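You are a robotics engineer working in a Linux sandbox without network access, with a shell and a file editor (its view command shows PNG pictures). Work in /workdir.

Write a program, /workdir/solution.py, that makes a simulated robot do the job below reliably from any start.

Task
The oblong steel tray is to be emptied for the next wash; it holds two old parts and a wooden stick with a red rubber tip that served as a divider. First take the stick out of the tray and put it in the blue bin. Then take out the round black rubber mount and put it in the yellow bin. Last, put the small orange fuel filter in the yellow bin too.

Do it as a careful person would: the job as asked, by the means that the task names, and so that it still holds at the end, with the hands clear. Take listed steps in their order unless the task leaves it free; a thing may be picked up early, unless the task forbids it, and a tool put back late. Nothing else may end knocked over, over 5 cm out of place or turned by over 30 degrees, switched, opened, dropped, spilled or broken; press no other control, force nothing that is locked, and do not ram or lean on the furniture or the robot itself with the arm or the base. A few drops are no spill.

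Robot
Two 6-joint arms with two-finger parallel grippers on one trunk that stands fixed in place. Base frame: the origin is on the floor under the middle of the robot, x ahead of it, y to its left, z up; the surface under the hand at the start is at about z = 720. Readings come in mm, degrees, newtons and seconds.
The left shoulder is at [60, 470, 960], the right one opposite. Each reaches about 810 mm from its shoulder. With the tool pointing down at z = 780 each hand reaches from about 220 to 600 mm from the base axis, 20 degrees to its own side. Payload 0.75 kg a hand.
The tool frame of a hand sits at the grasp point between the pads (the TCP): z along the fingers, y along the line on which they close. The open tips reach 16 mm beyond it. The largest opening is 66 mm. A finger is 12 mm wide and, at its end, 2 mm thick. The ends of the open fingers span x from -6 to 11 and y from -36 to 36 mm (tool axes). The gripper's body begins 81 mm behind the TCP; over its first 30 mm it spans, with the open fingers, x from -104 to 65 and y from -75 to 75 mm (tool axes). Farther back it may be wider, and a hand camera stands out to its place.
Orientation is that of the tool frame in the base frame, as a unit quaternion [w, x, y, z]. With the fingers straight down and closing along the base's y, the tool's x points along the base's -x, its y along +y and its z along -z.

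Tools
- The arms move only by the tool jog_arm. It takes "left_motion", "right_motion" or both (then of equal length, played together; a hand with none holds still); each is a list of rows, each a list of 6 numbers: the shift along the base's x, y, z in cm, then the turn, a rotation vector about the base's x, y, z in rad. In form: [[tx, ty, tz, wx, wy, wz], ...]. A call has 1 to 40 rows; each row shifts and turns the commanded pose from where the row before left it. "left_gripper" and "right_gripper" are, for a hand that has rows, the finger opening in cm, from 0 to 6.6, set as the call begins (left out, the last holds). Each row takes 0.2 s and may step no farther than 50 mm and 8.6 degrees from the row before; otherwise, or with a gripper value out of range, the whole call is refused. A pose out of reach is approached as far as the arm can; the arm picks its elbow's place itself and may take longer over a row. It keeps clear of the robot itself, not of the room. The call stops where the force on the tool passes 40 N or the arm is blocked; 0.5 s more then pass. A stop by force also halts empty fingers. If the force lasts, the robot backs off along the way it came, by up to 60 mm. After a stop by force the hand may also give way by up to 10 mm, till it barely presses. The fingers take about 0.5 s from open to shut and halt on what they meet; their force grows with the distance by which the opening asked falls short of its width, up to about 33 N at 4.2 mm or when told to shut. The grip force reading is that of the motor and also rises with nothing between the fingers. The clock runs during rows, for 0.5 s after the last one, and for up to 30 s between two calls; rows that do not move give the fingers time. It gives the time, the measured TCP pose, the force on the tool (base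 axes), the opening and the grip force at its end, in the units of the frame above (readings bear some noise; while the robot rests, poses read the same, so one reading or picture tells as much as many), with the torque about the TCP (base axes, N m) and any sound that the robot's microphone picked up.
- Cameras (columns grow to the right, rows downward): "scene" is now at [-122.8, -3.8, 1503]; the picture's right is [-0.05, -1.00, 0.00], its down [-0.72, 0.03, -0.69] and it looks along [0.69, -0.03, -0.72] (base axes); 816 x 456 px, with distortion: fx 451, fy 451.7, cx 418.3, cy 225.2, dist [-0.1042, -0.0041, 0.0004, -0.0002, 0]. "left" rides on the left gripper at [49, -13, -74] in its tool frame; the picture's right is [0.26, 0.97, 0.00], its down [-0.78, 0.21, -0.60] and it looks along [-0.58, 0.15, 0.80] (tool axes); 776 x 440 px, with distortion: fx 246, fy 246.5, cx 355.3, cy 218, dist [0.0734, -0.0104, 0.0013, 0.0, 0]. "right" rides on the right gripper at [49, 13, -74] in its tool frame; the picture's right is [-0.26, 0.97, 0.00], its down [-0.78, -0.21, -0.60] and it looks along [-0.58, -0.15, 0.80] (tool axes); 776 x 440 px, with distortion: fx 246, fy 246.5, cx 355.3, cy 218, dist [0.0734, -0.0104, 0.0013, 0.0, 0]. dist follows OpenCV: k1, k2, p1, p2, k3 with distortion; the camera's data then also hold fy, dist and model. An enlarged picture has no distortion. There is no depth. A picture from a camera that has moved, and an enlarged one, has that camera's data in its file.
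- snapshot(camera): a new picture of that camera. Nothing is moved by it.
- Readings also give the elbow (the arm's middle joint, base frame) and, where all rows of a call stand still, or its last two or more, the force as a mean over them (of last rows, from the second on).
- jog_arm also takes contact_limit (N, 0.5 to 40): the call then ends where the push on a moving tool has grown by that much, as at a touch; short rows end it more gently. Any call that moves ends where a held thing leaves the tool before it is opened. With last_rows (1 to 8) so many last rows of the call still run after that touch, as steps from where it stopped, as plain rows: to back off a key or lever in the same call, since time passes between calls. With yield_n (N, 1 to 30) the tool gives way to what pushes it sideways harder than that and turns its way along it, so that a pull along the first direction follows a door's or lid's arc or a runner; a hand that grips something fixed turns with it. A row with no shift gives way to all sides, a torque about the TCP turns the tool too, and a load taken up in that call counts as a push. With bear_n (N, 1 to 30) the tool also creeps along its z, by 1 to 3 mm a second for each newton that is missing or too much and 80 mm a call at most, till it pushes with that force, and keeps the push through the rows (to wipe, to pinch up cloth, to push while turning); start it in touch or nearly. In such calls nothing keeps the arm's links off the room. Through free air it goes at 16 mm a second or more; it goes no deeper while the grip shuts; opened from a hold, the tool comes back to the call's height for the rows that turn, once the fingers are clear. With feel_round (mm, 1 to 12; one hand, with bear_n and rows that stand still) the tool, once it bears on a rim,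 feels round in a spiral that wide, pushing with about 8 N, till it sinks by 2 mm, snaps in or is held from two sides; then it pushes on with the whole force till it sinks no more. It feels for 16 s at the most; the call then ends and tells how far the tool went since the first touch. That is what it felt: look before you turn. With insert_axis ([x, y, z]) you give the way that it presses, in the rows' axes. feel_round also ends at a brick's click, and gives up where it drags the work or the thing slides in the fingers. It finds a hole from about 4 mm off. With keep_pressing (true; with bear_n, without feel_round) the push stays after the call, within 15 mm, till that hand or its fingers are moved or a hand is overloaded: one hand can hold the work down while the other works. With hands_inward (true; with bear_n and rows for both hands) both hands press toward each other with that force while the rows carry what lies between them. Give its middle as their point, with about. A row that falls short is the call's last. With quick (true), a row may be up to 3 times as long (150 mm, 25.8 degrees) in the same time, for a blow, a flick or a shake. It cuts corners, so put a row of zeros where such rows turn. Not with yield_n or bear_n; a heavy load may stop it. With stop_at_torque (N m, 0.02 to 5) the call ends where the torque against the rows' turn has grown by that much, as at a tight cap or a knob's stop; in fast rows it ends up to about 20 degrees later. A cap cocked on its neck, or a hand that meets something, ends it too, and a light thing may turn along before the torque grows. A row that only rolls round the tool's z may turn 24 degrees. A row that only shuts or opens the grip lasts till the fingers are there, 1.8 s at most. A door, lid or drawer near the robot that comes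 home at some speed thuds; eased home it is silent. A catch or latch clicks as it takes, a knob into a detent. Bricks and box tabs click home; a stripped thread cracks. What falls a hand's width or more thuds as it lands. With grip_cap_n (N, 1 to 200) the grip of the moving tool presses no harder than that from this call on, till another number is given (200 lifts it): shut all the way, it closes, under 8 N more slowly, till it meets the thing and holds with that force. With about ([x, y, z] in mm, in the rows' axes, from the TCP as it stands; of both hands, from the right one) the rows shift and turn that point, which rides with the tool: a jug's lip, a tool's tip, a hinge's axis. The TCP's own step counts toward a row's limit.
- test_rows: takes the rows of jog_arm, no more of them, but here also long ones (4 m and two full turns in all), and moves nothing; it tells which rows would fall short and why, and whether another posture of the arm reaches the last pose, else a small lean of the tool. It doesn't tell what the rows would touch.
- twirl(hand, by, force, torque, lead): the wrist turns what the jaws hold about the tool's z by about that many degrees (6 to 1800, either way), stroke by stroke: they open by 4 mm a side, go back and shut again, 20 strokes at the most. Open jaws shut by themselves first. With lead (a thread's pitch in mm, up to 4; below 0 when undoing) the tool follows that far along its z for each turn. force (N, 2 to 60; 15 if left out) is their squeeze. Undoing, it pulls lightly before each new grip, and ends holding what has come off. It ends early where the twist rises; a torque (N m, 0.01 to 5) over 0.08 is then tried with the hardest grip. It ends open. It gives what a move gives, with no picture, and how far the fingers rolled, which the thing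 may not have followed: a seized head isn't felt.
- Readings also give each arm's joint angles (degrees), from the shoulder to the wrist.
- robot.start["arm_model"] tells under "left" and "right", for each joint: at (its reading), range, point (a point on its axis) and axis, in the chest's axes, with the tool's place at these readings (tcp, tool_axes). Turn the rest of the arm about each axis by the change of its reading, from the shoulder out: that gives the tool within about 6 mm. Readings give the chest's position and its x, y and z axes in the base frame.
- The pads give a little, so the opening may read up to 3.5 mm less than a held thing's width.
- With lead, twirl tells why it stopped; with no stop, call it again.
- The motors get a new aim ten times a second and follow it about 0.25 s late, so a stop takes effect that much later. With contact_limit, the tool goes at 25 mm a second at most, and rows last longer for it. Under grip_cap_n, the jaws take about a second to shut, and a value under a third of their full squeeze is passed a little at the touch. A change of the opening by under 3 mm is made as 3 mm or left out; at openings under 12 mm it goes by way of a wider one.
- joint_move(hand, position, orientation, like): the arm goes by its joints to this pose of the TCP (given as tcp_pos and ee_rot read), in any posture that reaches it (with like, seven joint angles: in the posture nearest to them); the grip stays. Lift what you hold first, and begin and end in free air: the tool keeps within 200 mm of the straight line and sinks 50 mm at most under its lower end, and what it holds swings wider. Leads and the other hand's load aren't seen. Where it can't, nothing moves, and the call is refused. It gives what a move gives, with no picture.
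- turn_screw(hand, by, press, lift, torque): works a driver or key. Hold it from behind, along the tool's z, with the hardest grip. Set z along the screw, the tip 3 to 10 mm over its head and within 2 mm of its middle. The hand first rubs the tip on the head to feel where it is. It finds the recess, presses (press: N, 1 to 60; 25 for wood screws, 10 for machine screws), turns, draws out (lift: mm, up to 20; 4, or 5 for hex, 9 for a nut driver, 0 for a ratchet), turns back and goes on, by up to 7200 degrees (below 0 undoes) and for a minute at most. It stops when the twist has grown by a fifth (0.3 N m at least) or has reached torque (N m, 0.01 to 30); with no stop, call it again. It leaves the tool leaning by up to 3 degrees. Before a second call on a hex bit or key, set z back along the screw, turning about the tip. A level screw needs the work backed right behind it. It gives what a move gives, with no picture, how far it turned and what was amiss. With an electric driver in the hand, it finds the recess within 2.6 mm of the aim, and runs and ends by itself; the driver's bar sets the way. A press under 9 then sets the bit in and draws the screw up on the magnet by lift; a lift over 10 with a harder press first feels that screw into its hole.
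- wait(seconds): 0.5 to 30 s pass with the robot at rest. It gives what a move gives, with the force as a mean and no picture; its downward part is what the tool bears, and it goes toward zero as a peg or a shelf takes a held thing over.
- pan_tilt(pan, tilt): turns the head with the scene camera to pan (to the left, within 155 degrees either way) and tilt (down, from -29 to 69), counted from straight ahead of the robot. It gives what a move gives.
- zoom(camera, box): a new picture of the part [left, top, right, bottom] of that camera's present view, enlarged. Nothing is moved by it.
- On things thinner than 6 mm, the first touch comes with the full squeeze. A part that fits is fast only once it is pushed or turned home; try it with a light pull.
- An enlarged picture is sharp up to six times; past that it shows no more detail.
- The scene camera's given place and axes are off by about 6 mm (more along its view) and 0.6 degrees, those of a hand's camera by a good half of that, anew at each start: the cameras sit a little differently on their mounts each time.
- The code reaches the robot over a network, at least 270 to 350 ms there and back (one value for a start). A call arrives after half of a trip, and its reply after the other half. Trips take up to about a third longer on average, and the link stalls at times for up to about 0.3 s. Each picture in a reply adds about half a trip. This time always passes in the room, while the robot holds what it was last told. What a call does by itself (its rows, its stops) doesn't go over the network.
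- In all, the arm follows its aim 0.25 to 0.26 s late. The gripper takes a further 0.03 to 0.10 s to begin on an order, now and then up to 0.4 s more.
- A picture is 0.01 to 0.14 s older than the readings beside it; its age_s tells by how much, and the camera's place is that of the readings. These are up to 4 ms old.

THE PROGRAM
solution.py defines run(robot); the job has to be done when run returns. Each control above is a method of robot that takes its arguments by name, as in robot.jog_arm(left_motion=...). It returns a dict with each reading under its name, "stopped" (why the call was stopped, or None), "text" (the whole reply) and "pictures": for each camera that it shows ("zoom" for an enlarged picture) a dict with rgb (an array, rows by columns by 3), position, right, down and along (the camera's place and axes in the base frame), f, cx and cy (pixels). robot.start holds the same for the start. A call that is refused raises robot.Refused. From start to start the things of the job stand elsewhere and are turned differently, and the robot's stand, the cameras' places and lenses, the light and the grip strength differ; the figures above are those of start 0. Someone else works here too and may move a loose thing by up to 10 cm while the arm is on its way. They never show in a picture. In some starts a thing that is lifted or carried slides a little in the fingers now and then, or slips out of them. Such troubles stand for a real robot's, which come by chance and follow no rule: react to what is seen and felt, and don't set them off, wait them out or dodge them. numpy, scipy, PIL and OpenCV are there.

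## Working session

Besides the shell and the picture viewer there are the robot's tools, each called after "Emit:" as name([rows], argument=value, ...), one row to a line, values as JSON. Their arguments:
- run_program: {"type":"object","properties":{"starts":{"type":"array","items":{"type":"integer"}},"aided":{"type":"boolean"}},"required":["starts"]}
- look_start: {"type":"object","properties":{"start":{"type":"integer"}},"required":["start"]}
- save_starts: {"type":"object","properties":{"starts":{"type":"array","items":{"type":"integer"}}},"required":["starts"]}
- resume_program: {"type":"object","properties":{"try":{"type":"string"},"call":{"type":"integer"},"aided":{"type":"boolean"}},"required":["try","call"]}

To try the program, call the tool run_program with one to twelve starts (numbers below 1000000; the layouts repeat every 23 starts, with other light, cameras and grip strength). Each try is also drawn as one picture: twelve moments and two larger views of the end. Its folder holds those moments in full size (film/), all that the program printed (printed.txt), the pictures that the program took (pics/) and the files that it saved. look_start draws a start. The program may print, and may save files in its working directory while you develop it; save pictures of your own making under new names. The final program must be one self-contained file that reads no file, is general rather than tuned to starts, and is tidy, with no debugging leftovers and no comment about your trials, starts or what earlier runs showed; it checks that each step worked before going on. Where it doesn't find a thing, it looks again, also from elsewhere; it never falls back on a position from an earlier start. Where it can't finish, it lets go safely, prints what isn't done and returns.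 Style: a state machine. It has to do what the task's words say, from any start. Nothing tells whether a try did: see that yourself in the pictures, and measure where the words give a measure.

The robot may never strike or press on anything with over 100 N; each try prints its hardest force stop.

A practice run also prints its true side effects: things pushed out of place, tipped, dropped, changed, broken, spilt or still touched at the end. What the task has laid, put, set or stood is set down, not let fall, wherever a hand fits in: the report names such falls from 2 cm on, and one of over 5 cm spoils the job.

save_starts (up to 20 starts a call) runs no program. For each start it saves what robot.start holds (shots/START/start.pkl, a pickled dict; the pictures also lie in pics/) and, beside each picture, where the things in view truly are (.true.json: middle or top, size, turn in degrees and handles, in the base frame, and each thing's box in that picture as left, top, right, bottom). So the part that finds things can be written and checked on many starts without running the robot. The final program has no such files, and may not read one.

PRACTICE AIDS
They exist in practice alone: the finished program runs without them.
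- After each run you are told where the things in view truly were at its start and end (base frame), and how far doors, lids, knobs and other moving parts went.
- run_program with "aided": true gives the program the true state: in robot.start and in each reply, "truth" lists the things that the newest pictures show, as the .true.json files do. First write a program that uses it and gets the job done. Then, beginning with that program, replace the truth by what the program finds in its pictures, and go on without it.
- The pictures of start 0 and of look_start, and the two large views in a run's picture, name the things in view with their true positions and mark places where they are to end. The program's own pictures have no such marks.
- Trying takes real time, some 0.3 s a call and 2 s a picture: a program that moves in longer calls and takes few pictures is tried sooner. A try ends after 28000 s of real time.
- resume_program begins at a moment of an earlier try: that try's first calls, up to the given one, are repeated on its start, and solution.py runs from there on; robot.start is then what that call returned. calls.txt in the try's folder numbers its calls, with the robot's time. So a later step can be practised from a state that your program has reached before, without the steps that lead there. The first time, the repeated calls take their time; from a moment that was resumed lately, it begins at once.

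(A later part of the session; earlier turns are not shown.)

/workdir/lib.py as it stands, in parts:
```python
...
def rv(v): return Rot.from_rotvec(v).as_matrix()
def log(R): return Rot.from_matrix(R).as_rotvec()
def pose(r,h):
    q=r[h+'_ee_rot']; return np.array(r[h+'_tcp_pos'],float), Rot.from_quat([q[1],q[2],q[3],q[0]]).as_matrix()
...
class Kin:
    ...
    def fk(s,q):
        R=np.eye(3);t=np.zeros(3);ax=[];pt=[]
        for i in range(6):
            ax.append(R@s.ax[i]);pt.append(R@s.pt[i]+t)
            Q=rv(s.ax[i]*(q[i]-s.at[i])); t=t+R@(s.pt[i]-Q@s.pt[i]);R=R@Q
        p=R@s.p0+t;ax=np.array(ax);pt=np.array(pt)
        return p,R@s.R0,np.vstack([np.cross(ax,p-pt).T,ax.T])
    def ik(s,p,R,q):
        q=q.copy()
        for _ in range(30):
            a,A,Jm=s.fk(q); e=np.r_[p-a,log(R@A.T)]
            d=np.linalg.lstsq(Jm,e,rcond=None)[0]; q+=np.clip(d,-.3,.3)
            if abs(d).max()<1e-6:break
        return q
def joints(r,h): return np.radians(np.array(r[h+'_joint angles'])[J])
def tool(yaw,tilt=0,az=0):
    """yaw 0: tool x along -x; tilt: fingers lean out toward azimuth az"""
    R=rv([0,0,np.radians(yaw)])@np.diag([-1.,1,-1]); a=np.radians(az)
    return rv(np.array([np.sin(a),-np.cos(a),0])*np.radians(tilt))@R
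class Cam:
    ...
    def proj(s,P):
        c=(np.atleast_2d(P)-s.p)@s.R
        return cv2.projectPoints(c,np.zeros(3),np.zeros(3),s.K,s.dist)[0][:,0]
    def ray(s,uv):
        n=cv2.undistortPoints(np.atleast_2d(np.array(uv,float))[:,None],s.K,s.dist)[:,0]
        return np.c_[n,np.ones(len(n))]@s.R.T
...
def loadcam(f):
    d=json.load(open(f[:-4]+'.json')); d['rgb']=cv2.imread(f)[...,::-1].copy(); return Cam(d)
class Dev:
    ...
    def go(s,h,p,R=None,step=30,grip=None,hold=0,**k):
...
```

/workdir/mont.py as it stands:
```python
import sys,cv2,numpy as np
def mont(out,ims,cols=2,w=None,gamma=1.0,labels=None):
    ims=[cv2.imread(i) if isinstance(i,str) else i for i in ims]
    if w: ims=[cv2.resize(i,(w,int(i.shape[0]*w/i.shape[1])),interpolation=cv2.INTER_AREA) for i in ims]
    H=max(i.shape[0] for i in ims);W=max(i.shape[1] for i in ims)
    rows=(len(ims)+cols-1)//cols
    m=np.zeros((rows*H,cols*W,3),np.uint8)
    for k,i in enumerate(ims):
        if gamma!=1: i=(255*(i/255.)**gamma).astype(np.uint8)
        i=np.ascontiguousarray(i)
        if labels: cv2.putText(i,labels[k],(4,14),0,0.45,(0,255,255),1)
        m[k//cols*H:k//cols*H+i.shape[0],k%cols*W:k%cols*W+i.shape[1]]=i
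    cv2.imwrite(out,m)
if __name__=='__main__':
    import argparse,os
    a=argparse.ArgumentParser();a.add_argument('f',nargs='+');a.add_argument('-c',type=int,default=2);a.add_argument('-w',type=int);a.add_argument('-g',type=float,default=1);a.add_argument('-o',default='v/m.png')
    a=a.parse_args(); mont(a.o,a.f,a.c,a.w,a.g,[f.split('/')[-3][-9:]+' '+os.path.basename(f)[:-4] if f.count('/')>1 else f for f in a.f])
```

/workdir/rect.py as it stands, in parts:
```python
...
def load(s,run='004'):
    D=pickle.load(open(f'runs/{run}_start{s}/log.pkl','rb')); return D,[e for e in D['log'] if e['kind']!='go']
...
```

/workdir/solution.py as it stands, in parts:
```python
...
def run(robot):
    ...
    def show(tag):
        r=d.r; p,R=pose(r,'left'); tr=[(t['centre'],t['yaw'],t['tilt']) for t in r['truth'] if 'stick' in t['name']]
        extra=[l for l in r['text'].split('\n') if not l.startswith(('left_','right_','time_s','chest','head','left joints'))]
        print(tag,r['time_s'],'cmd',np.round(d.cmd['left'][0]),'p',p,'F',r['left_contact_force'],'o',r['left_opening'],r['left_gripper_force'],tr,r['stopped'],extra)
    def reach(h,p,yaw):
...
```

```bash
cd /workdir; cat > fric.py <<'E'
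from lib import *
import glob
rows=[]
for f in sorted(glob.glob('runs/004_*/log.pkl')):
    D=pickle.load(open(f,'rb')); K={h:Kin(D['start'],h) for h in('left','right')}; prev={h:joints(D['start'],h) for h in K}
    for e in D['log']:
        if e['kind']!='go':continue
        h=e['h'];r=e['r'];q=K[h].ik(*pose(r,h),joints(r,h));qc=K[h].ik(*e['cmd'],q); Jm=K[h].fk(q)[2]
        tau=Jm.T@np.r_[np.array(r[h+'_contact_force'])/1000,r[h+'_ft_torque']]
        rows.append((f[-9:-8],h,np.degrees(q-prev[h]),np.degrees(qc-q),tau,np.linalg.norm(pose(r,h)[0][:2]-K[h].pt[1][:2]))); prev[h]=q
np.set_printoptions(precision=2,suppress=True,linewidth=200)
for r in rows[:16]: print(r[0],r[1][0],'dq',np.round(r[2]).astype(int),'e',r[3],'tau',r[4],int(r[5]))
dq=np.array([r[2] for r in rows]);E=np.array([r[3] for r in rows]);T=np.array([r[4] for r in rows])
im=np.full((600,1500,3),255,np.uint8)
for j in range(6):
    ox,oy=250+500*(j%3),150+300*(j//3); s=130/abs(T[:,j]).max()
    cv2.line(im,(ox-240,oy),(ox+240,oy),(0,0,0));cv2.line(im,(ox,oy-140),(ox,oy+140),(0,0,0))
    for k in(-2,-1,1,2):cv2.line(im,(ox+100*k,oy-4),(ox+100*k,oy+4),(0,0,0))
    cv2.putText(im,f'j{j+1} taumax {abs(T[:,j]).max():.2f}',(ox-240,oy-130),0,.5,(0,0,0))
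    for a,b,c,r in zip(E[:,j],T[:,j],dq[:,j],rows): cv2.circle(im,(int(ox+100*a),int(oy-s*b)),3,(0,0,255) if c>.3 else (255,0,0) if c<-.3 else (0,160,0),-1 if r[1]=='left' else 1)
cv2.imwrite('v/m.png',im)
E
python3 fric.py
```

```text
0 r dq [-65 -53  49   0   3 -65] e [ 0.62 -0.65  1.61 -0.69 -1.01  0.74] tau [ 0.04 -0.13 -3.64  0.01 -2.45  0.03] 172
0 l dq [-43 -41  36   1   4 -43] e [-0.32 -0.99  1.37 -0.45 -0.63 -0.27] tau [ 0.06  0.06 -3.55  0.06 -2.52  0.02] 174
0 l dq [ 11  46 -30   0 -16  -6] e [ 0.44  0.44 -0.27 -0.69 -0.41  0.36] tau [-0.54  0.68  4.43 -0.2   2.91  0.04] 413
0 l dq [  0   3   9   0 -12   0] e [ 0.48  0.85 -0.1  -0.74 -0.3   0.67] tau [ 0.14 -2.5  -1.78  0.13  0.24  0.03] 414
0 l dq [ 37  26 -41  -1  14  55] e [ 0.01  0.79 -1.29  0.    0.67  0.13] tau [-0.35  2.51  6.09 -0.08  4.34 -0.01] 539
0 l dq [ 0  3  6  0 -9  0] e [-0.01  0.78 -0.61  0.    0.31 -0.01] tau [ 0.3  -2.63 -1.94  0.15 -0.26 -0.01] 541
0 l dq [ 0  4  3  0 -7  0] e [ 0.04  0.89 -0.92  0.    0.52  0.04] tau [ 0.14 -2.64 -1.19  0.08  0.34  0.01] 540
0 l dq [ 0  3  2  0 -4  0] e [ 0.03  1.34 -1.61  0.    0.76  0.03] tau [-0.16 -2.92 -2.15  0.01 -0.36  0.03] 539
0 l dq [ 0 -4 -4  0 10  0] e [-0.04 -1.68 -1.76 -0.02  1.18 -0.04] tau [-0.13  4.42  1.9  -0.04 -0.64 -0.03] 533
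0 l dq [  2   5 -22   0   4 -43] e [ 0.38  1.44 -3.16 -0.4   1.77 -0.1 ] tau [-0.3   3.38  6.65 -0.18  5.46 -0.  ] 605
0 l dq [ 0  2  5  0 -7  0] e [ 0.29  0.89 -1.26 -0.64  0.51  0.18] tau [-0.09 -3.29 -2.06 -0.08 -0.26  0.01] 606
0 l dq [ 0  3  3  0 -5  0] e [ 0.32  0.85 -1.35 -0.72  0.54  0.29] tau [-0.03 -3.09 -2.11 -0.09 -0.45 -0.02] 606
0 l dq [  0  -1 -25   0  26   0] e [ 0.22  1.29 -3.03 -0.78  1.56  0.34] tau [-0.38  2.77  4.77 -0.14  4.99 -0.03] 607
0 l dq [-51 -90  93   0   7  -6] e [ 0.47 -0.65  1.01 -1.04 -0.43  0.55] tau [-0.04  0.15 -2.94  0.1  -2.19  0.02] 173
0 r dq [ 47  36 -16   1 -18 -41] e [ 0.69  0.59  0.32 -1.26 -1.96  0.45] tau [-0.17  0.29  3.83 -0.19  2.51  0.01] 354
0 r dq [  0   4   8   0 -12   0] e [ 0.51  0.73  1.24 -1.22 -2.67  0.68] tau [ 0.03 -1.97 -1.79 -0.04  0.21 -0.01] 357
```

View /workdir/v/m.png

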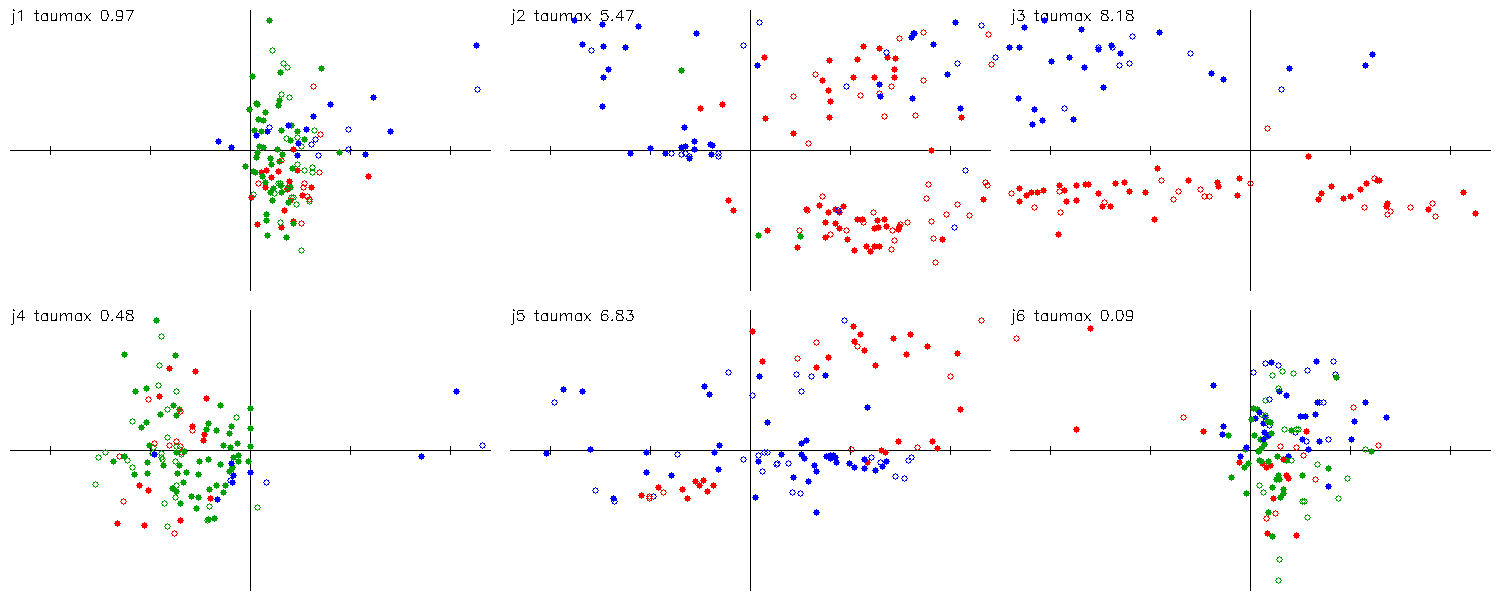

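```bash
cd /workdir; cat > solution.py <<'E'
import sys; sys.path.insert(0,'/workdir')
from lib import *
def run(robot):
    d=Dev(robot); K=d.kin['left']
    for h in d.cmd: d.cmd[h]=(d.cmd[h][0],tool(0))
    d.go('right',[230,-480,1080],tool(0))
    out=[]
    for p in([450,60,830],[420,300,950]):
        d.go('left',p,tool(0),hold=2)
        q0=K.ik(np.array(p,float),tool(0),joints(d.r,'left'))
        for j in range(6):
            for a in[2,1.5,1,.5,0,-.5,-1,-1.5,-2,-1.5,-1,-.5,0,.5,1,1.5,2,0]:
                q=q0.copy();q[j]+=np.radians(a); pp,RR,_=K.fk(q)
                d.go('left',pp,RR,hold=1)
                out.append((p[1],j,a,np.degrees(K.ik(*pose(d.r,'left'),joints(d.r,'left'))-q0),d.r['left_contact_force'],d.r['left_ft_torque']))
    pickle.dump(out,open('id.pkl','wb'))
E
```

```text
(no output)
```

Emit:
run_program(starts=[0,1])

```text
start 0: the program ran to its end; ended at 290 s after 219 calls; force stops 0; side effects: none; picture: runs/006_start0/film.png
truly, at the start (base frame, mm): lapping stick middle [467.0, 84.0, 733.0], turned -90.0 degrees; parts bin middle [318.0, -219.0, 782.0], turned -1.0 degrees; rubber engine mount middle [471.0, 21.0, 744.0], turned -90.0 degrees; parts bin middle [471.0, 406.0, 782.0], turned -18.0 degrees; orange fuel filter middle [387.0, 29.0, 733.0], turned -90.0 degrees; steel wash tray middle [420.0, 60.0, 741.0], turned -90.0 degrees; T-handle scraper middle [782.0, 99.0, 914.0], turned 177.0 degrees; cylinder head middle [800.0, 233.0, 960.0], turned -90.0 degrees
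truly, at the end (base frame, mm): lapping stick middle [467.0, 84.0, 733.0], turned -90.0 degrees; parts bin middle [318.0, -219.0, 782.0], turned -1.0 degrees; rubber engine mount middle [471.0, 21.0, 744.0], turned -90.0 degrees; parts bin middle [471.0, 406.0, 782.0], turned -18.0 degrees; orange fuel filter middle [387.0, 29.0, 733.0], turned -90.0 degrees; steel wash tray middle [420.0, 60.0, 741.0], turned -90.0 degrees; T-handle scraper middle [782.0, 99.0, 914.0], turned 177.0 degrees; cylinder head middle [800.0, 233.0, 960.0], turned -90.0 degrees; cream-handled pick middle [785.0, 73.0, 913.0], turned -6.0 degrees; low wooden stool middle [832.0, 193.0, 815.0], turned -90.0 degrees

start 1: the program ran to its end; ended at 297 s after 219 calls; force stops 0; side effects: none; picture: runs/006_start1/film.png
truly, at the start (base frame, mm): lapping stick middle [517.0, 134.0, 733.0], turned -90.0 degrees; parts bin middle [371.0, -102.0, 782.0], turned -77.0 degrees; rubber engine mount middle [521.0, 71.0, 744.0], turned -90.0 degrees; parts bin middle [548.0, 360.0, 782.0], turned -175.0 degrees; orange fuel filter middle [437.0, 79.0, 733.0], turned -90.0 degrees; steel wash tray middle [470.0, 110.0, 741.0], turned -90.0 degrees
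truly, at the end (base frame, mm): lapping stick middle [517.0, 134.0, 733.0], turned -90.0 degrees; parts bin middle [371.0, -102.0, 783.0], turned -77.0 degrees; rubber engine mount middle [521.0, 71.0, 744.0], turned -90.0 degrees; parts bin middle [548.0, 360.0, 782.0], turned -175.0 degrees; orange fuel filter middle [437.0, 79.0, 733.0], turned -90.0 degrees; steel wash tray middle [470.0, 110.0, 741.0], turned -90.0 degrees; T-handle scraper middle [832.0, 149.0, 914.0], turned 177.0 degrees; cylinder head middle [850.0, 283.0, 960.0], turned -90.0 degrees; cream-handled pick middle [835.0, 123.0, 913.0], turned -6.0 degrees
```

```bash
cd /workdir; python3 -c "
from lib import *
import glob
np.set_printoptions(precision=2,suppress=True,linewidth=220)
for f in sorted(glob.glob('runs/006_*/id.pkl')):
    o=pickle.load(open(f,'rb'))
    print(f,'\n cmd    ',np.array([r[2] for r in o[:18]]))
    for y in(60,300):
        for j in range(6):
            R=[r for r in o if r[0]==y and r[1]==j]
            print(y,j,'lag',np.array([r[2]-r[3][j] for r in R]))
"
```

```text
runs/006_start0/id.pkl 
 cmd     [ 2.   1.5  1.   0.5  0.  -0.5 -1.  -1.5 -2.  -1.5 -1.  -0.5  0.   0.5  1.   1.5  2.   0. ]
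60 0 lag [ 0.33 -0.15 -0.13 -0.09 -0.1  -0.07 -0.12 -0.06 -0.05  0.24  0.13  0.05  0.23  0.19  0.24  0.21  0.26 -0.15]
60 1 lag [ 0.69  0.16 -0.26 -0.65 -1.31 -1.63 -2.1  -1.69 -1.88 -1.3  -0.75 -0.3   0.25  0.65  1.02  0.87  0.64 -1.36]
60 2 lag [-1.25 -1.7  -2.05 -1.75 -2.08 -1.98 -1.71 -1.91 -1.2  -1.42 -1.49 -1.61 -1.8  -1.45 -1.13 -1.6  -1.29 -1.44]
60 3 lag [ 0.45  0.2  -0.05  0.03 -0.13  0.04 -0.04  0.05  0.05  0.55  0.46  0.29  0.54  0.28  0.37  0.29  0.12  0.13]
60 4 lag [ 0.85  0.39  0.49  0.31 -0.03  0.21  0.2   0.7   0.12  1.25  0.74  0.92  0.63  0.56  0.63  0.66  0.75  0.43]
60 5 lag [ 0.13 -0.31 -0.28 -0.46 -0.2  -0.37 -0.48 -0.19 -0.23 -0.18  0.13 -0.11  0.01  0.18  0.06  0.28  0.21 -0.63]
300 0 lag [ 0.43  0.16  0.08 -0.14 -0.05  0.05 -0.05  0.05  0.03  0.31  0.45  0.36  0.35  0.31  0.28  0.25  0.35  0.02]
300 1 lag [ 0.97  0.4  -0.11 -0.6  -1.   -1.47 -1.4  -1.35 -1.71 -1.15 -0.59 -0.1   0.44  0.74  1.1   1.04  1.   -1.  ]
300 2 lag [ 0.01 -0.52 -0.45 -0.47 -0.54 -0.43 -0.51 -0.5  -0.55 -0.04 -0.08  0.12  0.1   0.03 -0.03  0.11  0.17 -0.77]
300 3 lag [ 0.09 -0.14 -0.25 -0.38 -0.23 -0.09 -0.26 -0.17 -0.13  0.26  0.22  0.23  0.35  0.31  0.32  0.12  0.24 -0.08]
300 4 lag [ 0.41 -0.34 -0.53 -0.52 -0.6  -0.53 -0.61 -0.48 -0.45 -0.11 -0.04 -0.3   0.18 -0.09  0.11 -0.16 -0.09 -0.58]
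300 5 lag [ 0.18 -0.05 -0.1   0.31  0.27  0.28 -0.04 -0.05 -0.21  0.29  0.33  0.38  0.4   0.3   0.31  0.47  0.51 -0.32]
runs/006_start1/id.pkl 
 cmd     [ 2.   1.5  1.   0.5  0.  -0.5 -1.  -1.5 -2.  -1.5 -1.  -0.5  0.   0.5  1.   1.5  2.   0. ]
60 0 lag [ 0.14 -0.17 -0.14 -0.17 -0.24  0.01 -0.18 -0.21 -0.11  0.3   0.25  0.2   0.22  0.23  0.19  0.18  0.33 -0.13]
60 1 lag [ 0.7   0.29 -0.25 -0.84 -1.28 -1.8  -2.06 -1.88 -2.38 -1.62 -1.06 -0.55 -0.07  0.3   0.59  0.68  0.98 -1.07]
60 2 lag [-1.53 -1.99 -1.99 -2.04 -1.61 -1.69 -1.5  -1.55 -1.54 -1.15 -1.33 -1.17 -1.55 -1.56 -1.05 -1.06 -1.33 -2.24]
60 3 lag [ 0.37 -0.13 -0.13 -0.21 -0.13 -0.2  -0.2  -0.37 -0.28  0.22  0.29  0.13  0.29  0.12 -0.04  0.21  0.37 -0.12]
60 4 lag [ 1.17  0.27  0.03  0.66  0.13  0.26 -0.11  0.22 -0.11  0.64  0.81  0.86  0.65  0.87  0.73  0.86  1.11  0.54]
60 5 lag [ 0.24 -0.16 -0.49 -0.1  -0.03 -0.42  0.2  -0.26  0.18  0.45  0.51  0.28  0.34  0.49  0.2   0.24  0.18 -0.04]
300 0 lag [ 0.3   0.09  0.05  0.09  0.13 -0.03  0.13 -0.07 -0.11  0.33  0.35  0.46  0.33  0.47  0.43  0.36  0.49 -0.12]
300 1 lag [ 0.64  0.13 -0.29 -0.78 -1.26 -1.38 -1.42 -1.53 -1.34 -0.74 -0.23  0.32  0.76  0.81  0.52  0.47  0.4  -1.45]
300 2 lag [ 0.04 -0.49 -0.59 -0.54 -0.61 -0.5  -0.56 -0.74 -0.64 -0.15  0.08  0.21  0.06 -0.    0.04  0.09 -0.14 -0.51]
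300 3 lag [ 0.04 -0.3  -0.26 -0.64 -0.33 -0.35 -0.2  -0.05 -0.22  0.01  0.12  0.08 -0.01  0.1   0.07  0.13 -0.01 -0.23]
300 4 lag [-0.17 -0.69 -0.71 -0.62 -0.86 -0.81 -0.65 -0.85 -0.84 -0.22  0.31 -0.2   0.31 -0.02  0.02 -0.13  0.37 -0.68]
300 5 lag [ 0.74  0.24 -0.04  0.34  0.11  0.02 -0.04  0.46  0.36  0.42  0.57  0.51  0.82  0.43  0.53  0.79  0.72  0.08]
```

```bash
cd /workdir; cat > col.py <<'E'
from rect import *
import glob
def hsv(rgb):
    f=cv2.GaussianBlur(rgb.astype(np.float32),(0,0),1.0); H=cv2.cvtColor(f/255,cv2.COLOR_RGB2HSV); return f,H[...,0],H[...,1],H[...,2]*255
def patch(c,P):
    f,h,s,v=hsv(c.rgb); uv=np.round(c.proj(P)).astype(int)
    return [(int(h[b,a]),round(float(s[b,a]),2),int(v[b,a])) for a,b in uv]
for s in range(12):
    for cam in('scene','left','right'):
        c=loadcam(f'shots/{s}/pics/000_{cam}.png'); T=json.load(open(f'shots/{s}/pics/000_{cam}.true.json'))['things']; f,h,S,v=hsv(c.rgb); o=[]
        for t in T:
            if any(k in t['name'] for k in('stick','filter','parts bin','tray','mount')):
                l,tp,r,b=t['box']; sl=np.s_[max(tp,0):b+1,max(l,0):r+1]; hh,ss,vv=h[sl].ravel(),S[sl].ravel(),v[sl].ravel()
                n=t['name'].split()[-1]
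                if n=='bin': n='Y' if t['centre'][1]>100 else 'B'; m=(ss>.4)&(vv>25)&((hh>180) if n=='B' else (hh<90))
                elif n=='tray': m=vv>120
                elif n=='mount': continue
                else: m=(ss>.2)&(vv>40)&(hh>15)&(hh<70)
                if m.sum()>5: o.append(f"{n} h{np.percentile(hh[m],[5,50,95]).astype(int)} s{(100*np.percentile(ss[m],[50,90])).astype(int)} v{int(np.median(vv[m]))}")
        if s<7: print(s,cam[0],' | '.join(sorted(o)))
E
python3 col.py
```

```text
0 s B h[219 222 229] s[75 90] v64 | Y h[36 44 49] s[82 98] v124 | filter h[28 34 36] s[56 66] v202 | stick h[33 35 37] s[30 34] v192 | tray h[ 13 178 351] s[1 5] v206
0 l B h[220 222 223] s[74 76] v80 | Y h[36 46 49] s[65 97] v142 | filter h[33 35 36] s[71 82] v179 | stick h[35 37 39] s[38 43] v170 | tray h[ 37 102 130] s[3 6] v155
0 r B h[219 221 228] s[76 88] v111 | Y h[42 50 53] s[59 83] v143 | filter h[31 35 37] s[53 66] v201 | stick h[27 39 40] s[26 31] v183 | tray h[ 42 185 290] s[3 6] v232
1 s B h[219 221 224] s[72 82] v115 | Y h[37 45 47] s[79 97] v148 | filter h[28 34 35] s[54 71] v201 | stick h[35 37 39] s[33 37] v190 | tray h[ 38 144 171] s[2 6] v208
1 l B h[218 220 224] s[75 80] v136 | Y h[37 45 48] s[77 97] v168 | filter h[31 36 38] s[57 70] v225 | stick h[36 37 38] s[33 35] v214 | tray h[37 65 98] s[2 7] v202
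1 r B h[221 222 228] s[77 87] v82 | Y h[43 46 47] s[82 85] v98 | filter h[28 32 34] s[65 80] v134 | stick h[21 37 38] s[37 46] v122 | tray h[101 151 161] s[2 3] v192
2 s B h[218 220 228] s[68 83] v99 | Y h[38 45 46] s[79 89] v152 | filter h[28 32 34] s[56 75] v181 | stick h[33 35 37] s[40 45] v168 | tray h[34 47 57] s[ 5 12] v182
2 l B h[220 221 222] s[75 77] v76 | Y h[42 49 52] s[66 85] v163 | filter h[33 37 39] s[70 80] v177 | stick h[33 41 44] s[36 41] v160 | tray h[ 68 149 166] s[5 6] v161
2 r B h[218 220 228] s[66 80] v119 | Y h[41 44 45] s[79 86] v181 | filter h[30 32 34] s[56 76] v209 | stick h[34 35 37] s[41 48] v173 | tray h[36 48 62] s[ 7 14] v221
3 s B h[216 223 230] s[78 90] v88 | Y h[42 47 53] s[76 95] v159 | filter h[33 39 42] s[37 48] v234 | stick h[41 43 45] s[23 25] v233 | tray h[ 46 102 148] s[3 5] v212
3 l B h[217 218 231] s[71 90] v163 | Y h[39 48 53] s[73 91] v145 | filter h[35 39 42] s[51 66] v226 | stick h[32 42 44] s[24 26] v219 | tray h[147 185 192] s[5 7] v197
3 r B h[218 220 230] s[76 88] v113 | Y h[40 46 53] s[76 92] v130 | filter h[30 35 38] s[51 62] v227 | stick h[18 35 38] s[25 32] v127 | tray h[ 34  92 310] s[1 4] v223
4 s B h[219 222 229] s[81 89] v92 | Y h[40 46 49] s[80 96] v133 | filter h[31 36 37] s[48 61] v200 | stick h[37 39 41] s[29 32] v190 | tray h[ 40 149 177] s[2 5] v196
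4 l B h[220 222 224] s[55 70] v71 | Y h[39 49 51] s[73 96] v168 | filter h[31 35 36] s[70 82] v155 | stick h[35 38 40] s[35 39] v150 | tray h[ 38 192 202] s[6 8] v143
4 r B h[220 222 229] s[84 88] v94 | Y h[39 45 49] s[81 95] v74 | filter h[30 34 36] s[70 82] v162 | stick h[36 37 39] s[35 49] v154 | tray h[ 61 180 189] s[3 4] v206
5 s B h[219 221 230] s[70 90] v107 | Y h[39 44 48] s[76 97] v144 | filter h[29 34 36] s[49 66] v199 | stick h[35 37 38] s[34 37] v191 | tray h[19 45 62] s[ 3 10] v196
5 l B h[218 220 228] s[72 90] v141 | Y h[38 45 49] s[72 97] v165 | filter h[33 38 45] s[58 70] v236 | stick h[38 40 42] s[33 37] v231 | tray h[ 41  78 122] s[3 8] v215
5 r B h[220 221 230] s[68 88] v101 | Y h[37 41 45] s[82 98] v127 | filter h[28 31 34] s[54 72] v195 | stick h[23 34 35] s[37 43] v179 | tray h[16 33 44] s[ 6 14] v221
6 s B h[219 222 226] s[76 86] v92 | Y h[40 46 59] s[79 96] v164 | filter h[28 36 41] s[58 72] v233 | stick h[38 39 41] s[35 39] v228 | tray h[ 38  88 286] s[2 9] v234Traceback (most recent call last):
  File "/workdir/col.py", line 13, in <module>
    l,tp,r,b=t['box']; sl=np.s_[max(tp,0):b+1,max(l,0):r+1]; hh,ss,vv=h[sl].ravel(),S[sl].ravel(),v[sl].ravel()
             ~^^^^^^^
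KeyError: 'box'
```

```bash
cd /workdir; cat > binfit.py <<'E'
from rect import *
from scipy.optimize import least_squares
def colours(rgb,sig=1.0):
    f=cv2.GaussianBlur(rgb.astype(np.float32),(0,0),sig)
    s=f[::4,::4].reshape(-1,3); mx,mn=s.max(1),s.min(1); g=s[(mx-mn<.25*mx)&(mx>60)&(mx<240)]
    if len(g)>100: w=np.median(g/g.mean(1,keepdims=True),0); f=f/w
    H=cv2.cvtColor(f/255,cv2.COLOR_RGB2HSV); return f,H[...,0],H[...,1],H[...,2]*255
def binmask(rgb,col):
    f,h,s,v=colours(rgb,1.2)
    m=((h>30)&(h<64)&(s>.45)&(v>25)) if col=='yellow' else ((h>205)&(h<245)&(s>.45)&(s*v>9))
    return cv2.morphologyEx(m.astype(np.uint8),cv2.MORPH_OPEN,np.ones((3,3),np.uint8))
def outline(m):
    cs,_=cv2.findContours(m,cv2.RETR_EXTERNAL,cv2.CHAIN_APPROX_NONE); c=max(cs,key=cv2.contourArea)[:,0]
    c=c[(c[:,0]>2)&(c[:,1]>2)&(c[:,0]<m.shape[1]-3)&(c[:,1]<m.shape[0]-3)]
    return c[::max(1,len(c)//300)]
def pieces(a=(75,117.5,125,72,114,70)):
    W,L,H,w,l,n=a
    return np.array([[[0,0,n/2],[w,l,n/2]],[[W-4,0,H-20],[4,L,20]],[[4-W,0,H-20],[4,L,20]],[[0,L-4,H-20],[W,4,20]],[[w-3,0,60],[3,l,60]],[[3-w,0,60],[3,l,60]],[[0,l-3,60],[w,3,60]]])
def miss(o,d,B):
    n=np.cross(d[:,None,:],np.eye(3)); n/=np.linalg.norm(n,axis=2,keepdims=True)
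    return (np.abs(n@(B[:,0]-o).T)-np.abs(n)@B[:,1].T).max(1).min(1)
def draw(c,o,R,im,col=(0,0,255)):
    for z,w,l in((0,72,114),(125,75,117.5)):
        Q=np.array([[w,-l,z],[w,l,z],[-w,l,z],[-w,-l,z],[w,-l,z]])
        P=np.vstack([np.linspace(a,b,20) for a,b in zip(Q,Q[1:])])@R.T+o; P=P[(P-c.p)@c.R[:,2]>20]
        for u in c.proj(P): 
            if abs(u).max()<2000:cv2.circle(im,tuple(u.astype(int)),1,col,-1)
if __name__=='__main__':
    np.set_printoptions(precision=1,suppress=True,linewidth=200); out=[]
    for s in(0,1,2,3,7,8):
        D,E=load(s)
        for e in E:
            if e['tag'] not in('blue','yellow'):continue
            bins=sorted([t for t in e['truth'] if 'bin' in t['name']],key=lambda t:t['centre'][1]); b=bins[0 if e['tag']=='blue' else -1]
            R=rv([0,0,np.radians(b['yaw'])]); o=np.array(b['centre'][:2]+[720.]); c=Cam(e['pic'])
            pts=outline(binmask(c.rgb,e['tag'])); d=c.ray(pts); hand=e['c']!='scene'
            piv=pose(e['r'],e['c'])[0] if hand else c.p; B=pieces()
            def res(x):
                Q=rv(np.radians(x[3:])); return np.r_[miss((piv+x[:3]+Q@(c.p-piv)-o)@R,d@Q.T@R,B),x[:3]/(10 if hand else 3),x[3:]/(4 if hand else .3)]
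            x=np.zeros(6)
            for fs in(10,3,1): x=least_squares(res,x,loss='cauchy',f_scale=fs,x_scale=[3,3,3,1,1,1]).x
            r=res(x)[:-6]
            extra=''
            if hand: Rt=pose(e['r'],e['c'])[1]; extra=f"toolE {x[3:]@Rt} q {np.degrees(joints(e['r'],e['c'])).astype(int)}"
            print(s,e['c'],e['tag'],x,'inl %.2f'%np.mean(abs(r)<2),extra)
            Q=rv(np.radians(x[3:])); c.p=piv+x[:3]+Q@(c.p-piv); c.R=Q@c.R
            im=c.rgb[...,::-1].copy(); draw(c,o,R,im)
            for u,k in zip(pts,r): cv2.circle(im,tuple(u),1,(0,255,0) if abs(k)<2 else (255,0,255),-1)
            if s in(1,7):out.append(im)
    mont('v/m.png',out,3,w=600)
E
python3 binfit.py
```

```text
0 scene blue [-21.6   0.   27.    1.1  -0.1  -0.5] inl 0.77 
0 scene yellow [-9.4 19.4 40.8 -1.1  1.2 -1.5] inl 0.76 
0 left yellow [-6.5 -0.5  4.1 -1.4  1.   2.7] inl 0.88 toolE [ 1.7  0.5 -2.7] q [ 8 11 86  0 82 -9]
0 left yellow [-4.   0.4  3.6 -1.3  1.6  3.2] inl 0.68 toolE [ 1.7  1.1 -3.2] q [ 8 14 95  0 70 -9]
0 right blue [ -2.2 -15.6   7.2   4.7  -6.7   4.6] inl 0.81 toolE [ 6.6 -4.7 -4.7] q [ 43   0  99   1  80 -45]
0 right blue [-1.3  4.7  8.6  1.1 -5.8  4.5] inl 0.78 toolE [ 5.7 -1.2 -4.5] q [ 43   4 107   1  68 -45]
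1 scene blue [-1.8  2.1  6.   0.7 -0.5 -0.5] inl 0.70 
1 scene yellow [ 1.2 13.3 14.   0.   0.1 -1. ] inl 0.84 
1 left yellow [ -5.9 -10.4  14.6   1.9  -3.2  -3.6] inl 0.38 toolE [-1.6 -3.3  3.7] q [12 28 60  0 91 17]
1 left yellow [ -1.  -22.6   9.4   5.1  -1.7  -3.5] inl 0.38 toolE [-4.9 -2.1  3.5] q [12 30 70  0 79 17]
1 right blue [-20.9 -12.3  -5.2   0.9  -8.    6.3] inl 0.81 toolE [ 1.  -7.9 -6.5] q [49 24 67  0 88 36]
1 right blue [-9.1 -2.8 -2.8 -0.9 -5.2  6.7] inl 0.82 toolE [ 2.  -4.7 -6.8] q [49 25 76  0 76 36]
2 scene blue [-1.3  2.9 33.9  0.2  1.1 -0.4] inl 0.76 
2 scene yellow [-12.2   0.6  21.9  -0.2   0.2  -0.2] inl 0.80 
2 left yellow [ 2.2  8.   3.2 -1.9 -1.9  0.9] inl 0.70 toolE [-1.7 -2.  -0.8] q [ 14  22  69   1  88 -70]
2 left yellow [ 2.8  5.2  2.5 -1.2 -1.5  0.5] inl 0.77 toolE [-1.3 -1.3 -0.4] q [ 14  24  79   1  76 -70]
2 right blue [-8.4 -3.7 -1.7  4.2 -1.2 -1.2] inl 0.99 toolE [-4.3 -1.1  1.2] q [37 22 70  0 87 39]
2 right blue [-5.1 -2.6 -2.1  3.9 -0.8 -1.6] inl 0.83 toolE [-3.9 -0.7  1.6] q [37 24 79  0 75 39]
3 scene blue [-27.2  29.  -34.3  -2.   -2.9  -0.5] inl 0.96 
3 scene yellow [-42.4 -23.5 -40.2   1.5  -3.2  -0.2] inl 0.77 
3 left yellow [-8.1 -3.8 10.4 -0.4 -1.9  6.3] inl 0.46 toolE [-1.4 -1.5 -6.2] q [  7   8  91   0  81 -49]
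3 left yellow [-8.4 -2.4  8.4 -0.6 -2.5  6.8] inl 0.64 toolE [-1.8 -1.9 -6.8] q [  7  11  99   1  69 -50]
3 right blue [-5.5  9.9  3.2  7.   2.5 -4. ] inl 0.84 toolE [-5.   5.4  4.1] q [39 14 81  0 83 67]
3 right blue [-23.3  18.    6.6   6.   -1.7  -3.9] inl 0.79 toolE [-6.1  1.2  4. ] q [39 17 90  0 71 67]
7 scene blue [31.3 -6.  40.3  1.5  2.9 -1. ] inl 0.88 
7 scene yellow [-11.2   6.8 -17.5  -0.1  -0.9  -0.3] inl 0.88 
7 left yellow [-1.4 11.2  7.6 -5.6  0.2  2.9] inl 0.77 toolE [ 2.1 -5.3 -2.7] q [ 31   0 100   1  80 -39]
7 left yellow [ 0.   5.2  7.7 -3.9  0.5  4.1] inl 0.65 toolE [ 1.7 -3.6 -4. ] q [ 32   3 109   1  67 -39]
7 right blue [  2.6 -11.5   3.6   3.4  -0.5  -0.8] inl 0.84 toolE [-2.2 -2.7  0.7] q [ 24  28  60   1  91 -16]
7 right blue [ 5.1 -4.   2.1  2.6  0.6 -0. ] inl 0.74 toolE [-2.3 -1.3  0. ] q [ 25  29  70   1  79 -17]
8 scene blue [-46.7   2.2 -52.4  -1.2  -4.7   0.1] inl 0.87 
8 scene yellow [  9.  -26.4  19.8   0.    0.7   0.7] inl 0.78 
8 left yellow [-10.8   5.   11.3   6.7  -4.1  -1.7] inl 0.63 toolE [-1.6  7.7  1.5] q [ 25  11  85   0  84 -84]
8 left yellow [-10.1   7.2   9.1   6.7  -4.3  -2.7] inl 0.61 toolE [-1.7  7.8  2.5] q [ 25  14  93   0  72 -84]
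8 right blue [-5.9  1.1  0.3 -2.1 -1.3 -2.2] inl 0.87 toolE [ 1.8 -1.8  2.2] q [34  8 89  0 81 48]
8 right blue [-7.1  0.7  0.4 -1.8 -1.6 -1.5] inl 0.83 toolE [ 1.4 -2.   1.5] q [34 12 97  0 68 49]
```

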